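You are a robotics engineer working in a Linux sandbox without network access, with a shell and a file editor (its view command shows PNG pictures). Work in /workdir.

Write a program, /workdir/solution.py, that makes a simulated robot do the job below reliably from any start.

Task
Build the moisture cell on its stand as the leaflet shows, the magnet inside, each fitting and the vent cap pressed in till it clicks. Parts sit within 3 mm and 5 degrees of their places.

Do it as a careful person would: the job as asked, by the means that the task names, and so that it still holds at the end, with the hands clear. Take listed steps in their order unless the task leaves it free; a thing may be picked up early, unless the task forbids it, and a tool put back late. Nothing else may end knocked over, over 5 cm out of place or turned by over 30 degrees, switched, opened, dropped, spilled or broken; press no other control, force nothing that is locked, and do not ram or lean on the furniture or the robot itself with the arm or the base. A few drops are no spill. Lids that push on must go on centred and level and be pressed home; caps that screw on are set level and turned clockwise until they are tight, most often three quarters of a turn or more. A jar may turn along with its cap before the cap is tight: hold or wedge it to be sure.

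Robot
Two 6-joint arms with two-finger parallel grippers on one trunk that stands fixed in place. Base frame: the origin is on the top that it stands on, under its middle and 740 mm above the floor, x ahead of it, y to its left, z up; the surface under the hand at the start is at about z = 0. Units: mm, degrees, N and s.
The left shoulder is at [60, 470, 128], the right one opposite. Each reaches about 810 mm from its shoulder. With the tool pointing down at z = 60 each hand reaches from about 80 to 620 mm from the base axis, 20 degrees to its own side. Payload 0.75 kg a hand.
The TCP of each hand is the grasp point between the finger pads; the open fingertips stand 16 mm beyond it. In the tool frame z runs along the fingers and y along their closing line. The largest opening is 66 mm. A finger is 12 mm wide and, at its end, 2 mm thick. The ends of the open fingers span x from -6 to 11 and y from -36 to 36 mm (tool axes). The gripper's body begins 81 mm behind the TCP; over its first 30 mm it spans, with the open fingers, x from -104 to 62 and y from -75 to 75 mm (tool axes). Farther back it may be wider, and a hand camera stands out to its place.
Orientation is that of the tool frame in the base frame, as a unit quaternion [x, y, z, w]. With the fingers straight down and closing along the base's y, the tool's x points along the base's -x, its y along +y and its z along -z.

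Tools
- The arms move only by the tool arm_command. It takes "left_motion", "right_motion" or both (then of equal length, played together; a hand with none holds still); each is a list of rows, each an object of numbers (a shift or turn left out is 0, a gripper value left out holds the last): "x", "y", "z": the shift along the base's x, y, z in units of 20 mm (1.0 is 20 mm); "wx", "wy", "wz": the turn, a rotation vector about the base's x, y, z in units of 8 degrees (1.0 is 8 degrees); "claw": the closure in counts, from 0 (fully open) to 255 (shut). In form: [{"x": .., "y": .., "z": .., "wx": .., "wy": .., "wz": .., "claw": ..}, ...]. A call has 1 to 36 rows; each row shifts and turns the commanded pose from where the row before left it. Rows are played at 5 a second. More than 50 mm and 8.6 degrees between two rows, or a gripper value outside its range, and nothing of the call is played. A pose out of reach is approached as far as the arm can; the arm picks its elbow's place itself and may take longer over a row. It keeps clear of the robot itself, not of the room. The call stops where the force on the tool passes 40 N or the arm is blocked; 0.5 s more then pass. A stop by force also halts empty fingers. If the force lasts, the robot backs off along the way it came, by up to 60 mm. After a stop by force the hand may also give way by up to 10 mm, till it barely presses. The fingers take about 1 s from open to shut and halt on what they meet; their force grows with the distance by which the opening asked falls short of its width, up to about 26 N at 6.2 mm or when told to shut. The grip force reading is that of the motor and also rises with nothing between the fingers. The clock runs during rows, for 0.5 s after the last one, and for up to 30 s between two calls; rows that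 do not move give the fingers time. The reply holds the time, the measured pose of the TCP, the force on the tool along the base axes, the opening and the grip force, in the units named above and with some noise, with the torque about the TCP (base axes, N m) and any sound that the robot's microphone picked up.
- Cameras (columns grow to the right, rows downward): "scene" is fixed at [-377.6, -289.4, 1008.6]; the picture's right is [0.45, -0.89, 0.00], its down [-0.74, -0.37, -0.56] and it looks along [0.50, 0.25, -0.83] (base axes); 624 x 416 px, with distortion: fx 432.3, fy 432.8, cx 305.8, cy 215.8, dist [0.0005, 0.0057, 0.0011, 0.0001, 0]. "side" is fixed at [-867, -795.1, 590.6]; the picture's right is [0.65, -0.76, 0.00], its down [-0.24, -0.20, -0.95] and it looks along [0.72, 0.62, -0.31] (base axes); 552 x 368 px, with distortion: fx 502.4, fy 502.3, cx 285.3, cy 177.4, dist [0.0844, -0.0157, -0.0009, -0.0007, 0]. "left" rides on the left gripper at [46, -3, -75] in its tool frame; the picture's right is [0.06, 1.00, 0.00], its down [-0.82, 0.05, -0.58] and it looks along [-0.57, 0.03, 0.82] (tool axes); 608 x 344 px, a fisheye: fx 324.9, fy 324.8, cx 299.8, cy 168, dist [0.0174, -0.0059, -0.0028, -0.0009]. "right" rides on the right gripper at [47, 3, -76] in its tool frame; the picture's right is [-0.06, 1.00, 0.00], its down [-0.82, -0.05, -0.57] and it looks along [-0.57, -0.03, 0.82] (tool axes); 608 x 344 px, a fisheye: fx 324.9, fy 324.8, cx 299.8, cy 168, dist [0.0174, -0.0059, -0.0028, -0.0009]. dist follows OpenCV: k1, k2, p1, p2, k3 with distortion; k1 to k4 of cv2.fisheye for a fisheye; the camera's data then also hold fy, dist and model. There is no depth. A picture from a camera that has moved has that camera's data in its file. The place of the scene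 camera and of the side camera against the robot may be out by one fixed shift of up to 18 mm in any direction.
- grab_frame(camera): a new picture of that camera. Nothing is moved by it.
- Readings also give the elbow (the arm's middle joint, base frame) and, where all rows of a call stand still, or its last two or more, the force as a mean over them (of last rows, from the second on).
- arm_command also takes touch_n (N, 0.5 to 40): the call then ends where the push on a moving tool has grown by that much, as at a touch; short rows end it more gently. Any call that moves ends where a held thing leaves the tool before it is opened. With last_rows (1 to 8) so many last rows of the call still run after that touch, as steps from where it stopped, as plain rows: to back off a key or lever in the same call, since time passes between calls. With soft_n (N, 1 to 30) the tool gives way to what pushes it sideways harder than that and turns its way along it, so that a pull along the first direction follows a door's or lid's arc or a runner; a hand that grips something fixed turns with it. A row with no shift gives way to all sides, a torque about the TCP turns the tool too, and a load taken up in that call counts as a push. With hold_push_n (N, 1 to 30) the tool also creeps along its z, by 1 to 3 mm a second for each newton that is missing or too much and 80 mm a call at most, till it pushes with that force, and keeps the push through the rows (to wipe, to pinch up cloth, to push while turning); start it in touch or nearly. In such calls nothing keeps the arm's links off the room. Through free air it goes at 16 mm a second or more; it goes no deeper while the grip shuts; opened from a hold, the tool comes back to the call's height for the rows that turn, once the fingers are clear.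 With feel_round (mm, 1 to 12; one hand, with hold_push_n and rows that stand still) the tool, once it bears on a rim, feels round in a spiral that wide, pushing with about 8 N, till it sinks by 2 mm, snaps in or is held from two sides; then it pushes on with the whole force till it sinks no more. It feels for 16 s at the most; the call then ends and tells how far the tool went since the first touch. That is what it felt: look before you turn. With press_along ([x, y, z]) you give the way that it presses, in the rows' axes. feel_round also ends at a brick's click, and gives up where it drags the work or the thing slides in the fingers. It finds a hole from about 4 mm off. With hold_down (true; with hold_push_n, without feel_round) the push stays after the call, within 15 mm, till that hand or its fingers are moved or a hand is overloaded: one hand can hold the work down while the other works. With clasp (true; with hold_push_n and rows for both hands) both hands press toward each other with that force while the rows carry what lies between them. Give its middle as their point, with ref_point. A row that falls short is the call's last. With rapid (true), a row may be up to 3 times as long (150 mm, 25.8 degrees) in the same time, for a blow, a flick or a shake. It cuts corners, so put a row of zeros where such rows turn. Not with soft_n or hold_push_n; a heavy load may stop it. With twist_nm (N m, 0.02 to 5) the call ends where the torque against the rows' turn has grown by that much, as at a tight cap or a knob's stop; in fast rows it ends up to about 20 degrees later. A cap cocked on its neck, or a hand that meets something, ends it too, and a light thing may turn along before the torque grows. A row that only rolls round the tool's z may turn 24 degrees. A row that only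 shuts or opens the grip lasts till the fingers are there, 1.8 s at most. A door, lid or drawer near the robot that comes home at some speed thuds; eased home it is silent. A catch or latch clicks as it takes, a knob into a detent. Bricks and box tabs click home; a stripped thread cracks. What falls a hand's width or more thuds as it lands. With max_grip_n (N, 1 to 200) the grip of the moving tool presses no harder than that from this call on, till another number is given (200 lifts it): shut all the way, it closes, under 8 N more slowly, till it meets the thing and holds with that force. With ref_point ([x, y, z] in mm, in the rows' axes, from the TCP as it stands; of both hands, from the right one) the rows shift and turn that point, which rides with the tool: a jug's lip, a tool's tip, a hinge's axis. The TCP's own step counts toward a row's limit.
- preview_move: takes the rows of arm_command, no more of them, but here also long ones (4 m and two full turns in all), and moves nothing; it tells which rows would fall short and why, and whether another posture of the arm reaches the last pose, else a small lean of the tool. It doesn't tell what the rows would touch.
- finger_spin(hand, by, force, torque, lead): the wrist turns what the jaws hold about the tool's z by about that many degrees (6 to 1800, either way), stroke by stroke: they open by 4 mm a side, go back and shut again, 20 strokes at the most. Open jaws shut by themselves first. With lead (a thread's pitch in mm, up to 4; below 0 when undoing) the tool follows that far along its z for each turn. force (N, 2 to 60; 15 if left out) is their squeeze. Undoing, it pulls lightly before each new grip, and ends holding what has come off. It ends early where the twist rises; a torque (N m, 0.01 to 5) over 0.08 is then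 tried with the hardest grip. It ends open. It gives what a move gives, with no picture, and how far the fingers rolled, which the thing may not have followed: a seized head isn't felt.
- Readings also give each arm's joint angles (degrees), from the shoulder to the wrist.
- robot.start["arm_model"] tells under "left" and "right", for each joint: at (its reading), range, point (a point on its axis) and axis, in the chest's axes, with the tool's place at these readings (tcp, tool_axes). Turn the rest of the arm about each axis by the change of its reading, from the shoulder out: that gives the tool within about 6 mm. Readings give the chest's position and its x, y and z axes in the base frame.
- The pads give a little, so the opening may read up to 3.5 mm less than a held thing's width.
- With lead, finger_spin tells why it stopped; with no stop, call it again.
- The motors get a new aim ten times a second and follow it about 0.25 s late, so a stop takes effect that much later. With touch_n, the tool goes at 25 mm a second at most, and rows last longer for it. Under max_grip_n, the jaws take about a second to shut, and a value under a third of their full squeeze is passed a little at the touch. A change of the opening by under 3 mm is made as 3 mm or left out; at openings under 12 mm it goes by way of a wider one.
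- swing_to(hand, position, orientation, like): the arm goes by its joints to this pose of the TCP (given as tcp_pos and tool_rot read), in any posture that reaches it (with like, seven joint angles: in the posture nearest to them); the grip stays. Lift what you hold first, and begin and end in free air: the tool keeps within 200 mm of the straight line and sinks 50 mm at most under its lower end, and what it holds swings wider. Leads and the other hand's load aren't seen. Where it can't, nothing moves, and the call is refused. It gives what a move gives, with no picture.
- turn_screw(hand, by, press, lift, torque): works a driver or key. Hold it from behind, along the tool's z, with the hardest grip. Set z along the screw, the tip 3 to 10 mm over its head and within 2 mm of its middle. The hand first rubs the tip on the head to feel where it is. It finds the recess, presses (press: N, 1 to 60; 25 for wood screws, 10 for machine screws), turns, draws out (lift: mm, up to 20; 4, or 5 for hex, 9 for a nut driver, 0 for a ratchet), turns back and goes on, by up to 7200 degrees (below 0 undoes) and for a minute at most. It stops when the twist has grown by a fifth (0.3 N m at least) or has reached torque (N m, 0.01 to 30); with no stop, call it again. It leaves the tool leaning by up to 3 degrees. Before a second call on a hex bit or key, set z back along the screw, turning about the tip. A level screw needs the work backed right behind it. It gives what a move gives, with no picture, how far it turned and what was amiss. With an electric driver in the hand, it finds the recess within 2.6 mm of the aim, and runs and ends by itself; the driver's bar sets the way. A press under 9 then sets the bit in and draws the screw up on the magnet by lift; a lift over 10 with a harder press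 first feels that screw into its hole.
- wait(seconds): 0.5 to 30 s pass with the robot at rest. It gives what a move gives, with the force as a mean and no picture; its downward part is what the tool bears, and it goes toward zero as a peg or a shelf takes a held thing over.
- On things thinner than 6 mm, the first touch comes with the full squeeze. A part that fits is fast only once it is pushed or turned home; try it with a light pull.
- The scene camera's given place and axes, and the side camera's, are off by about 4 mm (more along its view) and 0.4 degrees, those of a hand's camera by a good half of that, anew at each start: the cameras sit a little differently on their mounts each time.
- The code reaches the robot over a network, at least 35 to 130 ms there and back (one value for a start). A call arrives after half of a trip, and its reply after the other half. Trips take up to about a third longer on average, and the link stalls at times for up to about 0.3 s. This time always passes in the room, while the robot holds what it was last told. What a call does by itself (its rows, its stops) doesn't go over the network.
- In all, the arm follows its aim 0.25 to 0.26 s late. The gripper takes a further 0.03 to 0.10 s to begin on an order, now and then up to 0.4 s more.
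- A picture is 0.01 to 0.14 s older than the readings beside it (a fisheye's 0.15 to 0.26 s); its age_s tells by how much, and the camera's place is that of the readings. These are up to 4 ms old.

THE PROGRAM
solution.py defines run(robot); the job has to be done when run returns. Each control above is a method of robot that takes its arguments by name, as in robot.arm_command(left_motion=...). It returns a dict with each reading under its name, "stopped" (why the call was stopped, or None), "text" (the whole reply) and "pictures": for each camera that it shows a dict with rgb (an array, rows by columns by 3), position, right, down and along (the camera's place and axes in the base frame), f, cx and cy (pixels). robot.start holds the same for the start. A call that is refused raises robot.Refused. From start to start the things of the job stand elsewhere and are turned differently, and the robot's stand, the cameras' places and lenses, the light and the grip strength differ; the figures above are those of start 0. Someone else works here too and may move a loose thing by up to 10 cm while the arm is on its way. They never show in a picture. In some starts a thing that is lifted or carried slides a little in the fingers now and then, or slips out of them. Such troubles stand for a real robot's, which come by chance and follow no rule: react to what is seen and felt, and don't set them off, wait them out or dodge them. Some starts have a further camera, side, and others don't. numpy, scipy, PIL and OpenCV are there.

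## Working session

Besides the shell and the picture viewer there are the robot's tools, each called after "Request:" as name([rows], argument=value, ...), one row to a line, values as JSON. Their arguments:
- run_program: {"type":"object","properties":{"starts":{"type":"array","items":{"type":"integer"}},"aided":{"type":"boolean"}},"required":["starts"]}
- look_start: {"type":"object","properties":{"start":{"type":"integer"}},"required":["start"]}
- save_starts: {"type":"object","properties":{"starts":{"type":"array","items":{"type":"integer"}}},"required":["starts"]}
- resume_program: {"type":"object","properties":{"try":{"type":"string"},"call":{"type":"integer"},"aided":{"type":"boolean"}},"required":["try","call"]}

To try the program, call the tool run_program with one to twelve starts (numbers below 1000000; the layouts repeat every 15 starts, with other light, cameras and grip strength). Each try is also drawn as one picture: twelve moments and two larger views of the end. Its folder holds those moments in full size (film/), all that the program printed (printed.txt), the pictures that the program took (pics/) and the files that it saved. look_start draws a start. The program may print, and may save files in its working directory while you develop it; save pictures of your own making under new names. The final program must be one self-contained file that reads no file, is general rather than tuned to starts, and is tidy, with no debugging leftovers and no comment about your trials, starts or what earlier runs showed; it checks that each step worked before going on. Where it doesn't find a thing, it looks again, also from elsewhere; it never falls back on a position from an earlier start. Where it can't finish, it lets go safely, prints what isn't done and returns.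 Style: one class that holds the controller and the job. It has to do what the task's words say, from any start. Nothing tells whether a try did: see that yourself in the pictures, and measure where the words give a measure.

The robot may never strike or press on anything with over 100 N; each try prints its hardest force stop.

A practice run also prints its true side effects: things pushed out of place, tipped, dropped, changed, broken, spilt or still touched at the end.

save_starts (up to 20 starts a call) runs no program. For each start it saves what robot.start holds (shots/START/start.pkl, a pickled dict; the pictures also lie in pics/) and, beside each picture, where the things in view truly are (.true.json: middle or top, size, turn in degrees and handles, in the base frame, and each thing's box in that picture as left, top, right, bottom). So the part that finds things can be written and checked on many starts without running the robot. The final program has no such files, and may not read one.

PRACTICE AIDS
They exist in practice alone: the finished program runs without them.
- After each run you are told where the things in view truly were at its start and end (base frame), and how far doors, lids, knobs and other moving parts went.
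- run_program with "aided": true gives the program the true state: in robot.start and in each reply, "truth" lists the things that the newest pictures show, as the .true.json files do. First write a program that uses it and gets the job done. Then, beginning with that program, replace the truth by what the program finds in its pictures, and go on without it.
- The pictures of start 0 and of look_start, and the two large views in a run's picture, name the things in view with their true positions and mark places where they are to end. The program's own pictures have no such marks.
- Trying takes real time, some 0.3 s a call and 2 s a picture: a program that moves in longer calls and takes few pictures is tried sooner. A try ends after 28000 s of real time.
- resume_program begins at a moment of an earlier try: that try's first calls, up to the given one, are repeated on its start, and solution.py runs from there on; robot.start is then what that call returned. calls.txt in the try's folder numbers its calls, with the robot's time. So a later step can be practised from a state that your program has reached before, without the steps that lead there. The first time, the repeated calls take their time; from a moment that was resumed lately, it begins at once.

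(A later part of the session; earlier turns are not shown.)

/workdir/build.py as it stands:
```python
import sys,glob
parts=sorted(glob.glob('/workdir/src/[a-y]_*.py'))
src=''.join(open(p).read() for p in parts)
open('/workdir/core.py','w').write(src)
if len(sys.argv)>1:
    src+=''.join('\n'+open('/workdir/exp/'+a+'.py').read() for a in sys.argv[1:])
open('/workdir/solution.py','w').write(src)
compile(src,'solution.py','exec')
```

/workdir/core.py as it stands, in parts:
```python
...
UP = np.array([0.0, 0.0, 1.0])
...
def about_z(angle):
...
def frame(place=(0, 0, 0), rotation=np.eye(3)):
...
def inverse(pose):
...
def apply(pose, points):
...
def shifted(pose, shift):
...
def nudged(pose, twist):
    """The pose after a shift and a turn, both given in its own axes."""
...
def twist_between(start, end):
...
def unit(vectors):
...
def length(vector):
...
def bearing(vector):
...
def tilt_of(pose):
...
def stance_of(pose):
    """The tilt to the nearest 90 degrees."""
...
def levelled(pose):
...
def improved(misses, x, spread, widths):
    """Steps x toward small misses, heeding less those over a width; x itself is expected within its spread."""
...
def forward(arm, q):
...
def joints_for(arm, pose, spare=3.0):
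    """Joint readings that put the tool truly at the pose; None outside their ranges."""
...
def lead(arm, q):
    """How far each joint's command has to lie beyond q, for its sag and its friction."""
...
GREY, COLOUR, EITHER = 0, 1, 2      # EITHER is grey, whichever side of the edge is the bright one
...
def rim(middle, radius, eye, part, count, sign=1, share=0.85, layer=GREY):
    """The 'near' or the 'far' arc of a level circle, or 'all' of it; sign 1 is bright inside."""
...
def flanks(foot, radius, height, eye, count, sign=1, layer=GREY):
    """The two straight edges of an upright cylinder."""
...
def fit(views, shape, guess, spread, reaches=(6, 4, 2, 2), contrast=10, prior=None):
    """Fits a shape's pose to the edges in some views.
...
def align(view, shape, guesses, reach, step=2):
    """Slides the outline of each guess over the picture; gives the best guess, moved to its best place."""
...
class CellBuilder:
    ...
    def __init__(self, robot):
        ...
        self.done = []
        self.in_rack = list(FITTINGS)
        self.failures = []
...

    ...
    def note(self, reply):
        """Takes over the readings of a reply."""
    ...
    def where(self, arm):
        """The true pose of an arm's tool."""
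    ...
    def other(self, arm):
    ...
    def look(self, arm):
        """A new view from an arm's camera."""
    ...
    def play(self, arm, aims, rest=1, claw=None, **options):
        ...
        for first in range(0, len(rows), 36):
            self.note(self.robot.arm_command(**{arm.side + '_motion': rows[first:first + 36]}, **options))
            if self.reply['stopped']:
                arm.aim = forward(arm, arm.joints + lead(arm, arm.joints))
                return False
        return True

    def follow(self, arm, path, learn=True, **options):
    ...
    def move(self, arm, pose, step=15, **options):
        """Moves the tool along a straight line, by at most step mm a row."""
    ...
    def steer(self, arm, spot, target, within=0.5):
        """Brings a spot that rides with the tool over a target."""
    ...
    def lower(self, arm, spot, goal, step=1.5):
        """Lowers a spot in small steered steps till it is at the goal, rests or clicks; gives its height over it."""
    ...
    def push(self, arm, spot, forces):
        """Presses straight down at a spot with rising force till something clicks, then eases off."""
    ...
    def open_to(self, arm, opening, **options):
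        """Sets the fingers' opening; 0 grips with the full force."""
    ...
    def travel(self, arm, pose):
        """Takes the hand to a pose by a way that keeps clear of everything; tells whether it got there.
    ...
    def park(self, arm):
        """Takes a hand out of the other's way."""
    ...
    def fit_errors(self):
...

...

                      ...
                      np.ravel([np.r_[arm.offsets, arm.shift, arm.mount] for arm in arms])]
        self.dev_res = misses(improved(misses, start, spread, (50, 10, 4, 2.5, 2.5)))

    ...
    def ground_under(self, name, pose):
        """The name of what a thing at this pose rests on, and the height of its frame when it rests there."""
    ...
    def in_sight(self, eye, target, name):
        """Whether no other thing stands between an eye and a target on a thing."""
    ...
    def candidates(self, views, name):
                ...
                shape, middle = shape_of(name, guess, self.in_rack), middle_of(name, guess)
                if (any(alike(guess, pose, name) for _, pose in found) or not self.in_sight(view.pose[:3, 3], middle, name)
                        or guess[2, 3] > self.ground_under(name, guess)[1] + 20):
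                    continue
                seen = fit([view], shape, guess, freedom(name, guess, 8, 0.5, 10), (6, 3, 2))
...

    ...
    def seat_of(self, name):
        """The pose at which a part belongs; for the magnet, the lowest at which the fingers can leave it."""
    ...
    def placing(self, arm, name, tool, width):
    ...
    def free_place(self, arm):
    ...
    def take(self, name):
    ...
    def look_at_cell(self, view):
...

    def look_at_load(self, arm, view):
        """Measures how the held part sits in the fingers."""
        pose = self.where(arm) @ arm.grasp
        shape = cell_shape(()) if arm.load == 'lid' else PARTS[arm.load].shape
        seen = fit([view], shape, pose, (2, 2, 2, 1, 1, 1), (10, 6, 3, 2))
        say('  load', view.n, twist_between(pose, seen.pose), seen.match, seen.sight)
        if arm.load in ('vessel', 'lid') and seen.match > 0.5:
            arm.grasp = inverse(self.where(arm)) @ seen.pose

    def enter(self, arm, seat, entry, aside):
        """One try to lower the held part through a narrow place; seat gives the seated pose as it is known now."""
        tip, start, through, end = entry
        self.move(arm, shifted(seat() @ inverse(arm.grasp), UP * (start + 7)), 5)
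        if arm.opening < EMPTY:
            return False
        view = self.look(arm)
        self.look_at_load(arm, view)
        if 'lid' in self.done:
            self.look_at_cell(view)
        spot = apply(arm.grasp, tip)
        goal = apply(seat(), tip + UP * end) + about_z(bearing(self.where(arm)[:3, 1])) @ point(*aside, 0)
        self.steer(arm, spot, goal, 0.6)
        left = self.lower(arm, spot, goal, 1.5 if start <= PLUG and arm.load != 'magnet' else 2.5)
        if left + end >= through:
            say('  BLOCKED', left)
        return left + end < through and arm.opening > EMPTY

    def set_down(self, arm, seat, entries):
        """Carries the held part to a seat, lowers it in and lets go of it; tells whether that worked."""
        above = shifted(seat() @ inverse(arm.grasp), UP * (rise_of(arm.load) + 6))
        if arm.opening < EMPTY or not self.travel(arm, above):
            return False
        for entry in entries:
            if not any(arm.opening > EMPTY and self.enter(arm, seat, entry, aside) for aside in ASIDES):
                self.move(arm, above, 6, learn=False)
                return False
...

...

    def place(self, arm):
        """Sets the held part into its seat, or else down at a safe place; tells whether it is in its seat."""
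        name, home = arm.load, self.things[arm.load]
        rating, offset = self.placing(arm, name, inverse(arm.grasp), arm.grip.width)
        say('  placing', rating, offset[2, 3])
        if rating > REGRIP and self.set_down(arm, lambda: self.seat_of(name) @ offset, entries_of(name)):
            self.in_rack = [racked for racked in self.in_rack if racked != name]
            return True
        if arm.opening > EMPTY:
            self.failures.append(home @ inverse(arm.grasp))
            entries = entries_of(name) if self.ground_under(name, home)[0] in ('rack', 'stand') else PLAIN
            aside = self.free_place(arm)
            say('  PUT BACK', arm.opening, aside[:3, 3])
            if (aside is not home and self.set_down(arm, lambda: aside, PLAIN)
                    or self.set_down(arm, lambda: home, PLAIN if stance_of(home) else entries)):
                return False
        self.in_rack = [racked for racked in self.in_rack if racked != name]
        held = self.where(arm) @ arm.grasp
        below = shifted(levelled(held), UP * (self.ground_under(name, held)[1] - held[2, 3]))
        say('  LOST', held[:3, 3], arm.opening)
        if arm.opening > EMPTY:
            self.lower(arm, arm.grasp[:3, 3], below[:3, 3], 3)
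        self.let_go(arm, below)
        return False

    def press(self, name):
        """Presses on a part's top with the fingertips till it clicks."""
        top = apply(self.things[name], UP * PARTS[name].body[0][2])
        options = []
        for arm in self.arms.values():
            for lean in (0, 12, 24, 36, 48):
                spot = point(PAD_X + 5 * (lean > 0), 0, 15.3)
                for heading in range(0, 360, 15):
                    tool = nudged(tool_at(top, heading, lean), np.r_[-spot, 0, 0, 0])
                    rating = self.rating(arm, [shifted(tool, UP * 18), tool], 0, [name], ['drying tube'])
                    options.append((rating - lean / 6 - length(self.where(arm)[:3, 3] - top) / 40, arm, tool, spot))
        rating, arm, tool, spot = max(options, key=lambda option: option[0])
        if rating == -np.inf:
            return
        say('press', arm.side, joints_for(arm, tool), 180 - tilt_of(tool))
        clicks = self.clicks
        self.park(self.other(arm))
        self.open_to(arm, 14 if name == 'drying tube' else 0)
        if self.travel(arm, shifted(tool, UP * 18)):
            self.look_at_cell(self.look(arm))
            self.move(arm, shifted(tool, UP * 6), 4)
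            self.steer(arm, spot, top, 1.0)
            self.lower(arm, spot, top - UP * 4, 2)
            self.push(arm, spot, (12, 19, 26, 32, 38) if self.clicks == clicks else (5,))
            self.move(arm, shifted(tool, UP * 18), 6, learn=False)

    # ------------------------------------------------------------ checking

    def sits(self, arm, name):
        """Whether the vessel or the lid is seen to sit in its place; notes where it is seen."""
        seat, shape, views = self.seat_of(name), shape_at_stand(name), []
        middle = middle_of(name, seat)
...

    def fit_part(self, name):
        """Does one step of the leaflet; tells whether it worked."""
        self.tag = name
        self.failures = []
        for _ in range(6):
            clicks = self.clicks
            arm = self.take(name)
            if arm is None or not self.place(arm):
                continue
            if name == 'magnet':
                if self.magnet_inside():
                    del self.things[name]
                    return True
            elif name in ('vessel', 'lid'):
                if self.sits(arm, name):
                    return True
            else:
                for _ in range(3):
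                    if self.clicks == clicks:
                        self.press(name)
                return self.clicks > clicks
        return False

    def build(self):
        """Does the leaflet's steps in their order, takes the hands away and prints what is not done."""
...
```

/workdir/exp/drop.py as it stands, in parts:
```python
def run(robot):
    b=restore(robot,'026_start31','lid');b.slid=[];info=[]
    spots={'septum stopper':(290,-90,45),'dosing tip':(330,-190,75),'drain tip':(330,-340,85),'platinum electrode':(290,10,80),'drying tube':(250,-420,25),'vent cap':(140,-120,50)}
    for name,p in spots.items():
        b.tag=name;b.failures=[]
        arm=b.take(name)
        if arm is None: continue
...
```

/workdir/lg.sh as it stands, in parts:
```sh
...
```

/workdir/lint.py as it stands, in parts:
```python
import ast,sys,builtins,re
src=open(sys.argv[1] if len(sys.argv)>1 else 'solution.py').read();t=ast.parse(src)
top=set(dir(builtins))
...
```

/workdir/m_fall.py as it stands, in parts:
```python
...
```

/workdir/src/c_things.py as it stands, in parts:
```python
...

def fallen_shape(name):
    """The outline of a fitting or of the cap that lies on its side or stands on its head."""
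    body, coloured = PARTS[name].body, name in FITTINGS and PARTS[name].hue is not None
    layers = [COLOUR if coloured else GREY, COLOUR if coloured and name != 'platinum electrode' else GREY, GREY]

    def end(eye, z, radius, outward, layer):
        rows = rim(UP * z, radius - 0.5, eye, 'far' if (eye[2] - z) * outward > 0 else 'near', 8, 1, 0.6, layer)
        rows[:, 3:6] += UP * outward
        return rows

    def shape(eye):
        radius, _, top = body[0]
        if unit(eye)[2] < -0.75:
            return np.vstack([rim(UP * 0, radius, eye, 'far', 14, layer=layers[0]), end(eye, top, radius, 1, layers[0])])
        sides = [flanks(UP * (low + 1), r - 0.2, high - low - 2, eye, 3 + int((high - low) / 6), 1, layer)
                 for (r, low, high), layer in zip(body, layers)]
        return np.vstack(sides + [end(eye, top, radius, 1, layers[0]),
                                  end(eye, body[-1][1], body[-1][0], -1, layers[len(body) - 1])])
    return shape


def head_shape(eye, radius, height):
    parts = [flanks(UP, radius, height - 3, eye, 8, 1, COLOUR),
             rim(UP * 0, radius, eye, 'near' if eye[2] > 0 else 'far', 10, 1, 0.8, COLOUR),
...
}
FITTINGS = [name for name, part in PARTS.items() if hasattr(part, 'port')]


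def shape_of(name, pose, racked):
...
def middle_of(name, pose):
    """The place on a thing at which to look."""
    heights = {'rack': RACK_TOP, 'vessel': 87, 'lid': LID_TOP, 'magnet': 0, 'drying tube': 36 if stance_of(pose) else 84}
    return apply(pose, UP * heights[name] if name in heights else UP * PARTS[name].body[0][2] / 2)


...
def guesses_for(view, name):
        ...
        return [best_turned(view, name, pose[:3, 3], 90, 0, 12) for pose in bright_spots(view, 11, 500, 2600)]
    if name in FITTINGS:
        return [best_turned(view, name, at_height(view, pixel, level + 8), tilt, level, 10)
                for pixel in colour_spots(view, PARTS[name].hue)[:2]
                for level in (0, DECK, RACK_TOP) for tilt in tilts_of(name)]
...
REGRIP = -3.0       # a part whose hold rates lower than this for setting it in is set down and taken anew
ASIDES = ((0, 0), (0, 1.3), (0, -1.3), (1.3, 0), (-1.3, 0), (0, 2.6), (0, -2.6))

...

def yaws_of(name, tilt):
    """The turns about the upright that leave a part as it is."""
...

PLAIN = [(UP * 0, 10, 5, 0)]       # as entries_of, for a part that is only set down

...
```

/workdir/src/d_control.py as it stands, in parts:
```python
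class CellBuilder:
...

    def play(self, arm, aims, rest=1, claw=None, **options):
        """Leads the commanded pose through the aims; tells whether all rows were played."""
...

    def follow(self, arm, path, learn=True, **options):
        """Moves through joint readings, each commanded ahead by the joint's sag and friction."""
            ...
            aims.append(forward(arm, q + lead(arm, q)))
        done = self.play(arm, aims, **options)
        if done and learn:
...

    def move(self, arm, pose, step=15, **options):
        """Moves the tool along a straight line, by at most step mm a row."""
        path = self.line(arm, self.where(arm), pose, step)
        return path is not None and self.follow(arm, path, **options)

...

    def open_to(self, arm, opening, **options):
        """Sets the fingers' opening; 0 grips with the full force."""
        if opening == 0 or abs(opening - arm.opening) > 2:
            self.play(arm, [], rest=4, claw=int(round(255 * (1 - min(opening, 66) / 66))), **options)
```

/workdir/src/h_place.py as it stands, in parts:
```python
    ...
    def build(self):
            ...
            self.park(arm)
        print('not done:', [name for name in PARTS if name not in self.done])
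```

```bash
cd /workdir; cp -r src /tmp/src_ctx6; cat > /tmp/e2.py <<'E'
from ed import *
C='src/c_things.py';D='src/d_control.py';F='src/f_find.py';G='src/g_handle.py';H='src/h_place.py';R='src/e_route.py'
between(C,'def fallen_shape(name):','def head_shape','''def fallen_shape(name):
    """The outline of a fitting or of the cap that lies on its side or stands on its head."""
    body, coloured = PARTS[name].body, name in FITTINGS and PARTS[name].hue is not None
    layers = [COLOUR if coloured else GREY, COLOUR if coloured and name != 'platinum electrode' else GREY, GREY]
    insets = [1.5 if name == 'drying tube' else 0.2, 0.2, 0.2]      # the tube's glass wall hardly shows

    def end(eye, z, radius, outward, layer):
        rows = rim(UP * z, radius - 0.5, eye, 'far' if (eye[2] - z) * outward > 0 else 'near', 8, 1, 0.6, layer)
        rows[:, 3:6] += UP * outward
        return rows

    def shape(eye):
        radius, _, top = body[0]
        crown = end(eye, top, radius, 1, layers[0])
        if unit(eye)[2] < -0.75:
            return np.vstack([rim(UP * 0, radius, eye, 'far', 14, layer=layers[0]), crown])
        sides = [flanks(UP * (low + 1), r - inset, high - low - 2, eye, 3 + int((high - low) / 6), 1, layer)
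                 for (r, low, high), inset, layer in zip(body, insets, layers)]
        return np.vstack(sides + [crown, end(eye, body[-1][1], body[-1][0], -1, layers[len(body) - 1])])
    return shape


''')
sub(C,'''    heights = {'rack': RACK_TOP, 'vessel': 87, 'lid': LID_TOP, 'magnet': 0, 'drying tube': 36 if stance_of(pose) else 84}
''','''    heights = {'rack': RACK_TOP, 'vessel': 87, 'lid': LID_TOP, 'magnet': 0,
               'drying tube': 36 if stance_of(pose) else 84}
''')
sub(C,'''def yaws_of(name, tilt):''','''def slid_poses(name, pose, tool):
    """Poses into which a held part may have slid; the vessel and the lid, held at one side, may also have tipped."""
    pads = tool @ frame(PADS)
    spins = [(0, 0)] + [np.roll((angle, 0), k) for angle in (-12, -8, -4, 4, 8, 12) for k in (0, 1) if name in LARGE]
    return [shifted(nudged(pads, (0, 0, 0, *spin, 0)) @ inverse(pads) @ pose, -UP * drop)
            for drop in range(13) for spin in spins]


def yaws_of(name, tilt):''')
sub(C,'''if hasattr(part, 'port')]
''','''if hasattr(part, 'port')]
LARGE = ('vessel', 'lid')
''')
sub(C,"PLAIN = [(UP * 0, 10, 5, 0)]       #","PLAIN = [(UP * 0, 10, 13, 0)]       #")
sub(D,"self.in_rack = list(FITTINGS)","self.in_rack = set(FITTINGS)")
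sub(D,'''            self.note(self.robot.arm_command(**{arm.side + '_motion': rows[first:first + 36]}, **options))
            if self.reply['stopped']:
                arm.aim = forward(arm, arm.joints + lead(arm, arm.joints))
                return False
        return True
''','''            self.note(self.robot.arm_command(**{arm.side + '_motion': rows[first:first + 36]}, **options))
            if self.reply['stopped']:
                arm.aim = forward(arm, arm.joints + lead(arm, arm.joints))
                return False
        return True
''')
sub(F,'''        if name in FITTINGS:
            yield self.things['rack'] @ frame(PARTS[name].slot)
''','')
sub(F,'''                if (any(alike(guess, pose, name) for _, pose in found) or not self.in_sight(view.pose[:3, 3], middle, name)
                        or guess[2, 3] > self.ground_under(name, guess)[1] + 20):
''','''                floating = guess[2, 3] > self.ground_under(name, guess)[1] + 20
                known = any(alike(guess, pose, name) for _, pose in found)
                if floating or known or not self.in_sight(view.pose[:3, 3], middle, name):
''')
between(H,'    def look_at_load','    def set_down','''    def look_at_load(self, arm, view):
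        """Measures how the held part sits in the fingers; tells whether it has slid in them."""
        name, tool = arm.load, self.where(arm)
        pose, shape = tool @ arm.grasp, shape_at_stand(name)
        spread = (2, 2, 2, 1, 1, 1) if name in LARGE else (0.5, 0.5, 1, 0.5, 0.5, 0)
        held, slid = (fit([view], shape, guess, spread, (6, 3, 2), 6)
                      for guess in (pose, align(view, shape, slid_poses(name, pose, tool), 3, 1)))
        has_slid = slid.match > max(held.match + 0.2, 0.5) and length(slid.pose[:3, 3] - pose[:3, 3]) > 3
        say('  load', view.n, twist_between(pose, held.pose), held.match, '|', twist_between(pose, slid.pose), slid.match, 'SLID' * bool(has_slid))
        if has_slid or (name in LARGE and held.match > 0.5):
            arm.grasp = inverse(tool) @ (slid if has_slid else held).pose
        return has_slid

    def enter(self, arm, seat, entry, aside):
        """One try to lower the held part through a narrow place; seat gives the seated pose as it is known now."""
        tip, start, through, end = entry
        for _ in range(3):
            self.move(arm, shifted(seat() @ inverse(arm.grasp), UP * (start + 7)), 5)
            if arm.opening < EMPTY:
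                return False
            view = self.look(arm)
            if 'lid' in self.done:
                self.look_at_cell(view)
            if arm.load == 'magnet' or not self.look_at_load(arm, view):
                break
        spot, clicks = apply(arm.grasp, tip), self.clicks
        goal = apply(seat(), tip + UP * end) + about_z(bearing(self.where(arm)[:3, 1])) @ point(*aside, 0)
        self.steer(arm, spot, goal, 0.6)
        height = end + self.lower(arm, spot, goal, 1.5 if start <= PLUG and arm.load != 'magnet' else 2.5)
        if height >= through and self.clicks == clicks: say('  BLOCKED', height, 'start', start, 'aside', aside)
        if height > start + 2 and arm.opening > EMPTY:      # it touched too early, so it hangs lower than thought
            arm.grasp = inverse(self.where(arm)) @ shifted(self.where(arm) @ arm.grasp, UP * (start - height))
        return (height < through or self.clicks > clicks) and arm.opening > EMPTY

''')
sub(H,"for aside in ASIDES):","for aside in ASIDES):")
between(H,'    def place(self, arm):','    def press','''    def place(self, arm):
        """Sets the held part into its seat, or else down at a safe place; tells whether it should be in its seat."""
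        name, home = arm.load, self.things[arm.load]
        rating, offset = self.placing(arm, name, inverse(arm.grasp), arm.grip.width)
        say('  placing', rating, offset[2, 3])
        if rating > REGRIP and self.set_down(arm, lambda: self.seat_of(name) @ offset, entries_of(name)):
            self.in_rack.discard(name)
            return True
        if arm.opening > EMPTY:
            self.failures.append(home @ inverse(arm.grasp))
            seated = self.ground_under(name, home)[0] in ('rack', 'stand') and not stance_of(home)
            aside = self.free_place(arm)
            say('  PUT BACK', arm.opening, aside[:3, 3])
            if (aside is not home and self.set_down(arm, lambda: aside, PLAIN)
                    or self.set_down(arm, lambda: home, entries_of(name) if seated else PLAIN)):
                return False
        return self.leave(arm)

    def leave(self, arm):
        """Notes where a part that has slipped out will be, or sets one that can go nowhere straight down.

        Tells whether that is over its seat.
        """
        name, held = arm.load, self.where(arm) @ arm.grasp
        at_home, at_seat = (length(held[:2, 3] - pose[:2, 3]) < 6 for pose in (self.things[name], self.seat_of(name)))
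        below = shifted(levelled(held), UP * (self.ground_under(name, held)[1] - held[2, 3]))
        say('  LOST', held[:3, 3], arm.opening, at_home, at_seat)
        if arm.opening > EMPTY:
            self.lower(arm, arm.grasp[:3, 3], below[:3, 3], 3)
        if not at_home:
            self.in_rack.discard(name)
        self.let_go(arm, self.seat_of(name) if at_seat else self.things[name] if at_home else below)
        return at_seat

''')
sub(H,'''"""Presses on a part's top with the fingertips till it clicks."""''','''"""Presses on a part's top with the fingertips till it clicks; tells whether the part was felt there."""''')
between(H,"        if rating == -np.inf:\n            return\n","    # ------------------------------------------------------------ checking",'''        clicks = self.clicks
        self.park(self.other(arm))
        self.open_to(arm, 14 if name == 'drying tube' else 0)
        say('press', arm.side, rating, joints_for(arm, tool), 180 - tilt_of(tool))
        if rating == -np.inf or not self.travel(arm, shifted(tool, UP * 18)):
            return False
        self.look_at_cell(self.look(arm))
        self.move(arm, shifted(tool, UP * 6), 4)
        self.steer(arm, spot, top, 1.0)
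        felt = self.lower(arm, spot, top - UP * 5, 2) > 0.6
        if felt:
            self.push(arm, spot, (12, 19, 26, 32, 38) if self.clicks == clicks else (5,))
        self.move(arm, shifted(tool, UP * 18), 6, learn=False)
        return felt

''')
between(H,'    def fit_part(self, name):','    def build','''    def fit_part(self, name):
        """Does one step of the leaflet; tells whether it worked."""
        self.tag = name
        self.failures, misses = [], 0
        for _ in range(8):
            clicks = self.clicks
            arm = self.take(name)
            misses = 0 if arm else misses + 1
            if misses in (2, 4) and name in FITTINGS:       # seek it out of the rack instead of in it, or the reverse
                self.in_rack ^= {name}
            if arm is None or not self.place(arm):
                continue
            if name == 'magnet':
                if self.magnet_inside():
                    del self.things[name]
                    return True
            elif name in LARGE:
                if self.sits(arm, name):
                    return True
            elif all(self.clicks > clicks or self.press(name) for _ in range(3)) or self.clicks > clicks:
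                return self.clicks > clicks
        return False

''')
sub(C,"(0, 2.6), (0, -2.6))","(0, 2.6), (0, -2.6), (0, 0),\n          (0, 1.3), (0, -1.3), (2.6, 0), (-2.6, 0), (0, 4.2), (0, -4.2))")
sub(R,"        self.dev_res = misses(improved(misses, start, spread, (50, 10, 4, 2.5, 2.5)))","        self.dev_res = misses(improved(misses, start, spread, (50, 10, 4, 2.5, 2.5)))")
E
PYTHONPATH=.:$PYTHONPATH python3 /tmp/e2.py; python3 build.py dev full; python3 lint.py core.py | tail -20; python3 m_fall.py 2>&1 | grep -A14 '== drying'; grep -h "press\| low\|push" runs/026_start41/dev.txt | awk '/^press/{print l; print; next} / low /{l=$0; next} /push/{if(l!="")print l; l=""; print}' | tail -32
```

```text
undefined say in find_holder
undefined say in lower
undefined say in push
undefined say in candidates
undefined say in sight_of
undefined say in confirm
undefined say in make_room
undefined say in take
undefined say in look_at_cell
undefined say in look_at_load
undefined say in enter
undefined say in place
undefined say in leave
undefined say in press
undefined say in sits
undefined say in magnet_inside
undefined checkpoint in build
no attr dev_cal 1327
never used build
===== drying tube [312.0, -419.0, 11.0] -89.0
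  candidates drying tube []
  candidates drying tube [(0.3, [322.0, -57.0, 11.0], 90), (0.2, [377.0, -320.0, 11.0], 90)]
  candidates drying tube [(0.6, [269.0, -423.0, 11.0], 90)]
  candidates drying tube []
  sight drying tube [-0.0  0.5  0.0] 90 match 0.8833333333333333 sight 1.0 view 30 [0.88, 0.88]
      [ 269.3 -422.7   11.0] [ 1.0  0.0  0.0]
  sight drying tube [ 0.1  0.1  0.0] 90 match 0.8166666666666667 sight 1.0 view 31 [0.82, 0.82]
      [ 269.5 -423.1   11.0] [ 1.0  0.0  0.0]
===== vent cap [26.0, -151.0, 12.0] -65.0
  candidates vent cap [(0.0, [428.0, -3.0, 12.0], 90)]
  candidates vent cap []
  candidates vent cap []
  candidates vent cap [(0.4, [18.0, -148.0, 12.0], 90), (0.4, [377.0, -317.0, 12.0], 90), (0.3, [17.0, -152.0, 15.0], 180), (0.2, [19.0, -153.0, 8.0], 0)]
  sight vent cap [-0.9 -3.3  3.0] 180 match 0.7727272727272727 sight 1.0 view 32 [0.5, 0.6, 0.47, 0.77]
       low [-1.1  2.9  4.2] [ 1.1  3.9  1.4]
press right [78.1 25.7 59.0 -1.6 96.8  1.4] 0.0
       low [  2.7   2.8  56.2] [ 1.3  8.1  5.8]
       push 12 [ 158.5    0.2  181.4] [  1.1   5.9  14.2]
       low [-0.2 -2.6  4.8] [ 1.0  4.8  0.8]
press right [ 80.1  29.4  50.1  -1.6 102.0  33.4] 0.0
       low [-0.7 -1.2 56.6] [ 2.0  8.5  6.3]
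       push 12 [ 141.8   15.2  196.8] [  0.6   6.7  14.8]
       push 19 [ 142.0   14.6  196.7] [ 0.3 -1.2 15.6]
       push 26 [ 142.0   15.2  195.6] [-0.3  6.3 26.4]
       low [-1.5  3.4  0.8] [ 0.0  0.8  1.8]
press right [ 79.7  21.1  63.5  -1.6  96.9 -27.0] 0.0
       low [-3.3 -0.5 50.5] [ 0.8  6.6  8.3]
       push 12 [142.7 -17.6 195.7] [  1.0   2.9  14.2]
       low [  3.6   0.2 -21.6] [ 0.5  7.3  2.8]
press right [76.7 21.3 60.3 -2.0 87.9  0.0] 12.0
       low [-4.8 -2.8 53.9] [ 1.9  7.3  5.5]
       push 12 [ 174.7   15.4  213.9] [  2.3   4.1  11.0]
       low [-3.1  2.4 -4.2] [ 3.2  8.4  2.8]
press right [ 75.4  25.9  46.1  -1.6 109.5  -1.3] 0.0
       low [-0.6 -8.4 51.0] [ 3.4  8.3  7.4]
       push 12 [177.4 -17.7 246.0] [  0.5   4.2  15.8]
       push 19 [177.8 -18.1 245.3] [-1.6 -1.3 15.7]
       low [-5.7  4.0 -6.4] [ 2.2  3.3  3.3]
press right [75.7 16.1 59.3 -1.8 94.2 -1.0] 12.0
       low [  0.9   0.1  53.8] [ 1.5  5.3  8.5]
       push 12 [177.2 -16.9 261.3] [-0.3 -0.7 12.7]
       push 19 [177.1 -17.0 261.2] [  0.2   0.7  19.5]
       push 26 [177.5 -16.9 260.3] [  2.7   4.8  28.2]
```

```bash
cd /workdir; cat > /tmp/e3.py <<'E'
from ed import *
D='src/d_control.py';H='src/h_place.py'
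sub(D,'''            self.note(self.robot.arm_command(**{arm.side + '_motion': rows[first:first + 36]}, **options))
            if self.reply['stopped']:
                arm.aim''','''            try:
                self.note(self.robot.arm_command(**{arm.side + '_motion': rows[first:first + 36]}))
                stopped = self.reply['stopped']
            except self.robot.Refused:
                stopped = True
            if stopped:
                arm.aim''')
sub(D,"def play(self, arm, aims, rest=1, claw=None, **options):","def play(self, arm, aims, rest=1, claw=None):")
sub(D,"def open_to(self, arm, opening, **options):","def open_to(self, arm, opening):")
sub(D,"/ 66))), **options)","/ 66))))")
sub(D,"def follow(self, arm, path, learn=True, **options):","def follow(self, arm, path, learn=True, rest=1):")
sub(D,"done = self.play(arm, aims, **options)","done = self.play(arm, aims, rest)")
sub(D,"def move(self, arm, pose, step=15, **options):","def move(self, arm, pose, step, learn=True):")
sub(D,"self.follow(arm, path, **options)","self.follow(arm, path, learn)")
sub(H,"""        print('not done:', [name for name in PARTS if name not in self.done])
""","""        missing = [name for name in PARTS if name not in self.done]
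        print('Not fitted: ' + ', '.join(missing) if missing else 'The cell is built.')
""")
E
PYTHONPATH=.:$PYTHONPATH python3 /tmp/e3.py
cat > final.py <<'E'
"builds the clean self-contained solution.py from src"
import glob,re
src=''.join(open(p).read() for p in sorted(glob.glob('/workdir/src/[a-y]_*.py')))
out=[l for l in src.split('\n') if not re.match(r'\s*(say\(|checkpoint\(|self\.tag =|self\.dev_cal\(|self\.dev_fing =|if .*: say\()',l)]
src='\n'.join(out).replace('self.dev_res = ','').rstrip('\n')+'\n\n\ndef run(robot):\n    CellBuilder(robot).build()\n'
compile(src,'solution.py','exec');open('/workdir/solution.py','w').write(src)
E
python3 final.py; python3 lint.py solution.py; wc solution.py; grep -n "self.move(" solution.py | grep -v ", [0-9]" ; python3 build.py dev full
```

```text
 1910 12202 94364 solution.py
```

```bash
cd /workdir; cat > exp/recover.py <<'E'
def run(robot):
    b=restore(robot,'027','dropped');b.in_rack=set();b.slid=[]
    for name in list(PARTS)[3:]:
        ok=b.fit_part(name);say('RESULT',name,ok)
        if ok: b.done.append(name)
        checkpoint(b,name)
    for arm in b.arms.values(): b.park(arm)
E
python3 build.py dev recover
```

```text
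(no output)
```

Request:
resume_program(try="027_start31", call=326, aided=true)

```text
start 31: the program crashed; ended at 6087 s after 4074 calls; force stops 2, the hardest at 47 N; side effects: none; picture: runs/028_start31/film.png
truly, at the start (base frame, mm): titration vessel middle [162.0, 133.0, 43.0], turned -59.0 degrees; cell lid middle [39.0, 287.0, 14.0], turned 179.0 degrees; stirring magnet middle [-3.0, -192.0, 4.0], turned 91.0 degrees; septum stopper middle [169.0, -194.0, 96.0], turned 82.0 degrees; dosing tip middle [153.0, -306.0, 78.0], turned 82.0 degrees; drain tip middle [163.0, -231.0, 72.0], turned 82.0 degrees; platinum electrode middle [174.0, -157.0, 85.0], turned 82.0 degrees; drying tube middle [158.0, -269.0, 128.0], turned 82.0 degrees; vent cap middle [246.0, -259.0, 12.0], turned 63.0 degrees; fitting holder middle [163.0, -231.0, 46.0], turned -98.0 degrees; leaflet middle [451.0, 220.0, 133.0], turned -70.0 degrees; small parts holder middle [60.0, -225.0, 11.0], turned -90.0 degrees; bottle cap middle [725.0, 507.0, 227.0], turned -93.0 degrees
truly, at the end (base frame, mm): titration vessel middle [155.0, 0.0, 105.0], turned -67.0 degrees; cell lid middle [172.0, 0.0, 154.0], turned -90.0 degrees; stirring magnet middle [155.0, 9.0, 70.0], turned 113.0 degrees; septum stopper middle [158.0, -10.0, 168.0], turned -158.0 degrees; dosing tip middle [364.0, -210.0, 8.0], turned 112.0 degrees; drain tip middle [303.0, -330.0, 8.0], turned 109.0 degrees; platinum electrode middle [289.0, -95.0, 8.0], turned 98.0 degrees; drying tube middle [319.0, -408.0, 11.0], turned 97.0 degrees; vent cap middle [32.0, -100.0, 12.0], turned 2.0 degrees; small parts holder middle [60.0, -225.0, 11.0], turned -90.0 degrees; fitting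 holder middle [163.0, -228.0, 46.0], turned -98.0 degrees; leaflet middle [451.0, 220.0, 133.0], turned -70.0 degrees
Traceback (most recent call last):
  File "solution.py", line 2011, in run
    ok=b.fit_part(name);say('RESULT',name,ok)
  File "solution.py", line 1902, in fit_part
    arm = self.take(name)
  File "solution.py", line 1697, in take
    if not self.find('rack' if name in self.in_rack else name):
           ~~~~~~~~~^^^^^^^^^^^^^^^^^^^^^^^^^^^^^^^^^^^^^^^^^^
  File "solution.py", line 1507, in find
    pose = self.confirm(name, guess)
  File "solution.py", line 1475, in confirm
    seen = fit(views, shape_of(name, guess, self.in_rack), shifted(guess, crossing(eyes, places) - places[1]),
  File "solution.py", line 388, in fit
    traces = [trace(v, shape, nudged(prior, twist), reach, contrast) for v in views]
              ~~~~~^^^^^^^^^^^^^^^^^^^^^^^^^^^^^^^^^^^^^^^^^^^^^^^^^
  File "solution.py", line 355, in trace
    rows, pixels, normals = drawn(view, shape, pose)
                            ~~~~~^^^^^^^^^^^^^^^^^^^
  File "solution.py", line 345, in drawn
    rows = shape(apply(inverse(pose), view.pose[:3, 3]))
  File "solution.py", line 643, in shape
    parts = [box_outline((-105, -35, RACK_TOP - 5), (105, 35, RACK_TOP), 0, eye, 12)]
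             ~~~~~~~~~~~^^^^^^^^^^^^^^^^^^^^^^^^^^^^^^^^^^^^^^^^^^^^^^^^^^^^^^^^^^^^
  File "solution.py", line 340, in box_outline
    return np.vstack(parts)
           ~~~~~~~~~^^^^^^^
ValueError: need at least one array to concatenate
```

```bash
cd /workdir; ./lg.sh 028 | grep -v 'candidates.*\[\]$' | cut -c1-190 | head -150
```

```text
  sight septum stopper [-2.1 15.4 -4.0] 90 match 0.58 sight 1.0 view 0 [0.37, 0.37, 0.58, 0.5]
  sight septum stopper [ 0.5 -3.2  0.0] 90 match 0.58 sight 1.0 view 1 [0.58]
  confirm septum stopper [287.1 -75.9  11.3] 98 90 0.61 over 3.3
plan septum stopper right 5.37 [ 61.3  29.5  87.7  -1.4  60.3 143.0] lean 0.0 16.0
  sight septum stopper [ 0.8 -0.0  0.0] 90 match 0.53 sight 1.0 view 2 [0.53]
       low [  1.7  -0.4 -17.9] [-1.1 -0.6  0.8] n=6
      T MOVED 343 arm_command platinum electrode [284.0 -29.0   8.0] -> [288.0 -29.0   8.0] tilt 90 yaw -169.0
  grip miss [-0.2  0.1  1.8 -0.2  0.6  0.0] moved [-0.7 -0.1  0.3  0.1 -0.2 -0.0] op 14.3
      T MOVED 344 arm_command platinum electrode [288.0 -29.0   8.0] -> [290.0 -27.0  33.0] tilt 90 yaw -170.0
  placing 9.62 0.0
      T MOVED 345 arm_command platinum electrode [290.0 -27.0  33.0] -> [275.0 -87.0 201.0] tilt 59 yaw 3.0
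      T MOVED 346 arm_command platinum electrode [275.0 -87.0 201.0] -> [ 171.0   17.0  391.0] tilt 179 yaw 65.0
      T MOVED 347 arm_command platinum electrode [ 171.0   17.0  391.0] -> [ 159.0    5.0  231.0] tilt 178 yaw 64.0
      T MOVED 348 arm_command platinum electrode [ 159.0    5.0  231.0] -> [ 158.0    3.0  224.0] tilt 179 yaw 65.0
      T 349 septum stopper true-believed [ 169.1 -136.0 -173.1] tilt 90 bel 1.06
  cell 3 [-1.7 -1.2  0.2  0.0 -0.0  0.4] 0.5 0.28
  load 3 [ 0.0  0.0  0.0  0.0  0.0  0.0] 0.0 | [-0.1  0.8 -8.1  0.2  0.2  0.3] 0.21 
       low [   7.3    2.6  117.0] [-0.5  0.4  2.0] n=1
      T MOVED 351 arm_command platinum electrode [ 159.0    3.0  222.0] -> [ 160.0    2.0  219.0] tilt 179 yaw 64.0
       low [  4.6   4.5  91.5] [-0.4 -1.8  8.6] n=5
  BLOCKED 12.15 start 12.0 aside (0, 0)
      T MOVED 356 arm_command platinum electrode [ 159.0    3.0  219.0] -> [ 159.0    2.0  225.0] tilt 180 yaw 65.0
      T 357 septum stopper true-believed [ 168.5 -135.7 -174.2] tilt 90 bel 0.32
  cell 4 [-2.0 -1.1  0.1  0.0 -0.0  0.5] 0.54 0.3
  load 4 [ 0.0  0.0  0.0  0.0  0.0  0.0] 0.0 | [-0.3 -1.0 -8.1 -0.2  0.2 -0.5] 0.16 
      T MOVED 358 arm_command platinum electrode [ 159.0    2.0  225.0] -> [ 157.0    2.0  221.0] tilt 179 yaw 65.0
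      T MOVED 359 arm_command platinum electrode [ 157.0    2.0  221.0] -> [ 156.0    3.0  224.0] tilt 180 yaw 65.0
      T MOVED 360 arm_command platinum electrode [ 156.0    3.0  224.0] -> [ 155.0    3.0  227.0] tilt 179 yaw 65.0
      T MOVED 361 arm_command platinum electrode [ 155.0    3.0  227.0] -> [ 156.0    1.0  230.0] tilt 179 yaw 65.0
       low [ -9.2   9.5 151.4] [-0.3  1.5  2.4] n=4
      T MOVED 366 arm_command platinum electrode [ 155.0    2.0  225.0] -> [ 156.0    1.0  222.0] tilt 178 yaw 65.0
       low [ 2.6 -2.5 88.6] [-0.4  1.1  5.4] n=7
  BLOCKED 11.86 start 12.0 aside (0, 1.3)
      T MOVED 373 arm_command platinum electrode [ 156.0    0.0  219.0] -> [156.0  -1.0 225.0] tilt 179 yaw 65.0
      T 374 septum stopper true-believed [ 171.8 -133.0 -174.2] tilt 90 bel 0.36
  cell 5 [-0.1 -0.1  0.2  0.0 -0.0  0.1] 0.47 0.3
  load 5 [ 0.0  0.0  0.0  0.0  0.0  0.0] 0.0 | [ 0.0 -0.9 -8.4 -0.3 -0.2 -0.5] 0.2 
       low [   3.3    1.9  128.0] [-0.3  0.1  2.4] n=4
      T MOVED 381 arm_command platinum electrode [ 155.0    0.0  223.0] -> [ 157.0    0.0  219.0] tilt 179 yaw 65.0
       low [  8.1   3.3  87.0] [ 0.6 -4.5  9.4] n=5
  BLOCKED 11.7 start 12.0 aside (0, -1.3)
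      T MOVED 386 arm_command platinum electrode [ 156.0    0.0  219.0] -> [ 156.0    2.0  227.0] tilt 180 yaw 66.0
      T 387 septum stopper true-believed [ 171.6 -135.2 -176.6] tilt 90 bel 0.15
  cell 6 [-0.0  0.0  0.3  0.0 -0.0  0.1] 0.53 0.31
  load 6 [ 0.0  0.0  0.0  0.0  0.0  0.0] 0.0 | [ 0.1 -0.8 -8.5 -0.2 -0.2 -0.3] 0.12 
      T MOVED 390 arm_command platinum electrode [ 159.0    0.0  229.0] -> [ 159.0    1.0  226.0] tilt 180 yaw 65.0
      T MOVED 392 arm_command platinum electrode [ 159.0    1.0  224.0] -> [159.0  -1.0 219.0] tilt 179 yaw 65.0
       low [ -2.1 -13.4 100.0] [ 0.0  0.2  2.4] n=2
      T MOVED 394 arm_command platinum electrode [ 157.0    0.0  220.0] -> [ 155.0    2.0  222.0] tilt 179 yaw 66.0
       low [  1.2  -3.0 102.2] [ 0.5 -0.8  2.2] n=3
  BLOCKED 13.22 start 12.0 aside (1.3, 0)
      T MOVED 397 arm_command platinum electrode [ 157.0    0.0  221.0] -> [ 157.0    2.0  227.0] tilt 179 yaw 65.0
      T 398 septum stopper true-believed [ 170.7 -135.5 -176.2] tilt 90 bel 0.4
  cell 7 [-0.0 -0.1  0.3  0.0 -0.0 -0.0] 0.54 0.3
  load 7 [ 0.0  0.0  0.0  0.0  0.0  0.0] 0.0 | [-0.3 -1.0 -8.0 -0.2  0.2 -0.5] 0.17 
      T MOVED 400 arm_command platinum electrode [ 157.0    2.0  226.0] -> [ 158.0    3.0  222.0] tilt 179 yaw 65.0
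       low [  7.2   3.1  84.0] [  1.0   0.0  14.2] n=5
  BLOCKED 11.4 start 12.0 aside (-1.3, 0)
      T MOVED 410 arm_command platinum electrode [ 158.0    4.0  219.0] -> [ 154.0    1.0  226.0] tilt 179 yaw 66.0
      T 411 septum stopper true-believed [ 172.7 -133.8 -174.8] tilt 90 bel 1.05
  cell 8 [-0.0 -0.2  0.2  0.0 -0.0  0.1] 0.46 0.31
  load 8 [ 0.0  0.0  0.0  0.0  0.0  0.0] 0.0 | [-0.2  1.1 -8.3  0.3  0.1  0.5] 0.17 
      T MOVED 412 arm_command platinum electrode [ 154.0    1.0  226.0] -> [ 154.0    0.0  233.0] tilt 177 yaw 66.0
      T MOVED 413 arm_command platinum electrode [ 154.0    0.0  233.0] -> [154.0  -1.0 240.0] tilt 176 yaw 66.0
      T MOVED 416 arm_command platinum electrode [154.0  -1.0 243.0] -> [ 154.0    0.0  239.0] tilt 175 yaw 67.0
       low [ -4.2   4.9 111.7] [-0.4 -2.3  6.0] n=17
  BLOCKED 14.17 start 12.0 aside (0, 2.6)
      T MOVED 433 arm_command platinum electrode [ 154.0    0.0  222.0] -> [ 156.0    2.0  228.0] tilt 179 yaw 65.0
      T 434 septum stopper true-believed [ 171.1 -136.0 -177.3] tilt 90 bel 0.17
  cell 9 [ 0.0  0.4 -0.1 -0.0  0.0 -0.1] 0.61 0.32
  load 9 [ 0.0  0.0  0.0  0.0  0.0  0.0] 0.0 | [-0.5 -0.9 -6.8 -0.3  0.4 -0.4] 0.16 
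      T MOVED 435 arm_command platinum electrode [ 156.0    2.0  228.0] -> [ 156.0    3.0  222.0] tilt 179 yaw 65.0
      T MOVED 436 arm_command platinum electrode [ 156.0    3.0  222.0] -> [ 157.0    2.0  218.0] tilt 178 yaw 65.0
       low [  1.1   3.7  72.1] [-0.3 -1.7  9.3] n=5
  BLOCKED 10.21 start 12.0 aside (0, -2.6)
      T MOVED 445 arm_command platinum electrode [ 156.0    1.0  218.0] -> [ 155.0    0.0  225.0] tilt 179 yaw 65.0
      T 446 septum stopper true-believed [ 172.2 -133.1 -173.8] tilt 90 bel 1.05
  cell 10 [ 0.2 -0.8  0.0  0.0 -0.0  0.2] 0.47 0.29
  load 10 [ 0.0  0.0  0.0  0.0  0.0  0.0] 0.0 | [-0.4  0.2 -7.8  0.0  0.3  0.0] 0.16 
      T MOVED 447 arm_command platinum electrode [ 155.0    0.0  225.0] -> [ 153.0    0.0  232.0] tilt 178 yaw 66.0
      T MOVED 448 arm_command platinum electrode [ 153.0    0.0  232.0] -> [154.0  -1.0 235.0] tilt 177 yaw 65.0
      T MOVED 450 arm_command platinum electrode [154.0  -1.0 238.0] -> [ 154.0    0.0  235.0] tilt 176 yaw 65.0
       low [   2.5    8.0  145.2] [ 0.1  0.9  1.7] n=7
      T MOVED 457 arm_command platinum electrode [ 154.0    0.0  225.0] -> [ 155.0    0.0  221.0] tilt 177 yaw 66.0
       low [  7.5   5.8  78.4] [-0.9 -3.2  8.6] n=6
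  BLOCKED 10.84 start 12.0 aside (0, 0)
      T MOVED 463 arm_command platinum electrode [ 156.0    0.0  219.0] -> [ 155.0    3.0  227.0] tilt 179 yaw 65.0
      T 464 septum stopper true-believed [ 171.9 -136.7 -176.3] tilt 90 bel 0.8
  cell 11 [ 0.2 -0.3  0.1  0.0 -0.0  0.1] 0.57 0.31
  load 11 [ 0.0  0.0  0.0  0.0  0.0  0.0] 0.0 | [-0.1 -0.7 -7.5 -0.2 -0.0 -0.3] 0.16 
      T MOVED 466 arm_command platinum electrode [ 155.0    3.0  229.0] -> [ 157.0    1.0  231.0] tilt 178 yaw 65.0
      T MOVED 467 arm_command platinum electrode [ 157.0    1.0  231.0] -> [ 156.0    0.0  228.0] tilt 179 yaw 65.0
       low [ 15.0  -6.8 177.2] [ 0.0  0.3  1.2] n=2
      T MOVED 469 arm_command platinum electrode [ 157.0    1.0  229.0] -> [ 157.0    2.0  226.0] tilt 178 yaw 65.0
       low [   9.2    4.9  147.1] [-1.3  1.4  0.1] n=1
      T MOVED 470 arm_command platinum electrode [ 157.0    2.0  226.0] -> [ 158.0    1.0  222.0] tilt 179 yaw 65.0
       low [ 19.2  -4.8 113.0] [ 0.2  0.1  1.1] n=1
      T MOVED 471 arm_command platinum electrode [ 158.0    1.0  222.0] -> [ 158.0    2.0  219.0] tilt 179 yaw 65.0
       low [  4.2   3.7  79.5] [ 0.3 -0.7  8.9] n=5
  BLOCKED 10.95 start 12.0 aside (0, 1.3)
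      T MOVED 476 arm_command platinum electrode [ 157.0    2.0  219.0] -> [ 158.0    1.0  228.0] tilt 179 yaw 65.0
      T 477 septum stopper true-believed [ 169.1 -135.0 -176.4] tilt 90 bel 0.33
  cell 12 [-0.1  0.7 -0.3 -0.0  0.0 -0.2] 0.61 0.32
  load 12 [ 0.0  0.0  0.0  0.0  0.0  0.0] 0.0 | [-0.1 -1.0 -7.5 -0.3  0.0 -0.5] 0.08 
      T MOVED 478 arm_command platinum electrode [ 158.0    1.0  228.0] -> [ 157.0    2.0  223.0] tilt 179 yaw 65.0
      T MOVED 479 arm_command platinum electrode [ 157.0    2.0  223.0] -> [ 157.0    3.0  220.0] tilt 178 yaw 65.0
       low [-4.8  1.4 74.4] [-0.7  0.1  2.8] n=5
  BLOCKED 10.44 start 12.0 aside (0, -1.3)
      T MOVED 485 arm_command platinum electrode [ 155.0    2.0  218.0] -> [ 155.0    2.0  226.0] tilt 179 yaw 65.0
      T 486 septum stopper true-believed [ 172.6 -135.6 -174.6] tilt 90 bel 0.24
  cell 13 [ 0.2 -0.0  0.1  0.0 -0.0 -0.2] 0.52 0.31
  load 13 [ 0.0  0.0  0.0  0.0  0.0  0.0] 0.0 | [ 0.2 -1.0 -8.4 -0.3 -0.4 -0.5] 0.17 
      T MOVED 487 arm_command platinum electrode [ 155.0    2.0  226.0] -> [ 157.0    1.0  230.0] tilt 179 yaw 64.0
      T MOVED 490 arm_command platinum electrode [158.0  -1.0 231.0] -> [158.0  -2.0 226.0] tilt 179 yaw 64.0
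       low [ -2.2 -13.9 153.0] [-0.1  1.1  1.9] n=1
      T MOVED 491 arm_command platinum electrode [158.0  -2.0 226.0] -> [155.0  -1.0 227.0] tilt 178 yaw 65.0
       low [-14.4   6.4 176.8] [ 0.4 -0.6  0.6] n=4
  BLOCKED 20.68 start 12.0 aside (2.6, 0)
      T MOVED 495 arm_command platinum electrode [155.0  -2.0 229.0] -> [ 158.0    2.0  236.0] tilt 179 yaw 64.0
      T 496 septum stopper true-believed [ 169.8 -135.0 -176.1] tilt 90 bel 0.59
  cell 14 [ 0.3 -0.1  0.1  0.0 -0.0  0.1] 0.8 0.35
  load 14 [-0.3 -0.0 -1.2  0.0 -0.0 -0.0] 0.14 | [ 0.7 -1.3 -2.6 -0.3 -0.5 -0.5] 0.29 
      T MOVED 499 arm_command platinum electrode [ 155.0    5.0  235.0] -> [ 157.0    4.0  230.0] tilt 179 yaw 65.0
       low [ 6.0 -1.7 89.7] [ 0.0  0.8  2.7] n=4
      T MOVED 503 arm_command platinum electrode [ 155.0    4.0  229.0] -> [ 154.0    4.0  226.0] tilt 179 yaw 66.0
       low [ 2.1 -4.9 43.4] [-1.1 -1.9  0.8] n=7
      T MOVED 510 arm_command platinum electrode [ 154.0    2.0  224.0] -> [129.0 -39.0 187.0] tilt 115 yaw 120.0
      T MOVED 511 arm_command platinum electrode [129.0 -39.0 187.0] -> [127.0 -42.0 168.0] tilt 90 yaw 147.0
press right 25.89 [79.9 25.7 59.7 -1.4 92.2  6.4] 0.0
  cell 15 [ 1.2  0.5  0.1 -0.0  0.0 -0.4] 0.66 0.6
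       low [-3.5 -0.6  3.0] [ 1.8  8.4  3.6] n=9
  sight septum stopper [ 6.5  1.1  8.0] 180 match 0.64 sight 1.0 view 16 [0.44, 0.44, 0.45, 0.64]
  sight septum stopper [-0.7 -4.2 -0.0] 180 match 0.55 sight 1.0 view 17 [0.55]
  confirm septum stopper [151.1  -4.7 175.9] 179 180 0.48 over 93.91
  candidates septum stopper [(0.6, [307.0, -141.0, 8.0], 90), (0.2, [312.0, -129.0, 20.0], 180), (0.0, [171.0, -7.0, 70.0], 90)]
  sight septum stopper [-2.0 -0.8  0.0] 90 match 1.0 sight 1.0 view 19 [1.0, 0.37, 0.79, 0.5]
  sight septum stopper [ 0.4  0.1  0.0] 90 match 1.0 sight 1.0 view 20 [1.0]
  confirm septum stopper [ 302.2 -139.0   13.5] -141 90 1.0 over 5.49
plan septum stopper right 45.17 [  51.1   41.4   70.9    3.9   92.7 -167.7] lean 28.0 16.0
  sight septum stopper [-12.2 -18.4  -0.0] 90 match 0.0 sight 0.0 view 21 [0.0]
  sight septum stopper [-10.6 -47.3   0.0] 90 match 0.0 sight 0.0 view 22 [0.0, 0.0, 0.0, 0.0]
  candidates septum stopper [(0.0, [153.0, 11.0, 70.0], 90), (0.0, [149.0, 11.0, 82.0], 180)]
  candidates septum stopper [(0.0, [155.0, 6.0, 70.0], 90)]
  candidates septum stopper [(0.5, [307.0, -144.0, 8.0], 90)]
   call 579 {} {'stopped': 'stopped in row 7 (right hand): the force on the tool passed its limit at 47 N (the readings are from after the stop); the commanded pose is now the measured one',
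  sight septum stopper [-0.6  3.4 -0.0] 90 match 1.0 sight 1.0 view 35 [1.0, 0.38, 1.0, 0.64]
  sight septum stopper [-0.1  0.6  0.0] 90 match 1.0 sight 1.0 view 36 [1.0]
  confirm septum stopper [ 305.9 -140.6    8.5] -142 90 0.92 over 0.47
plan septum stopper right 44.53 [  50.7   41.7   70.7    4.3   92.6 -166.9] lean 28.0 16.0
  sight septum stopper [-0.4 -0.3 -0.0] 90 match 0.92 sight 1.0 view 37 [0.92]
```

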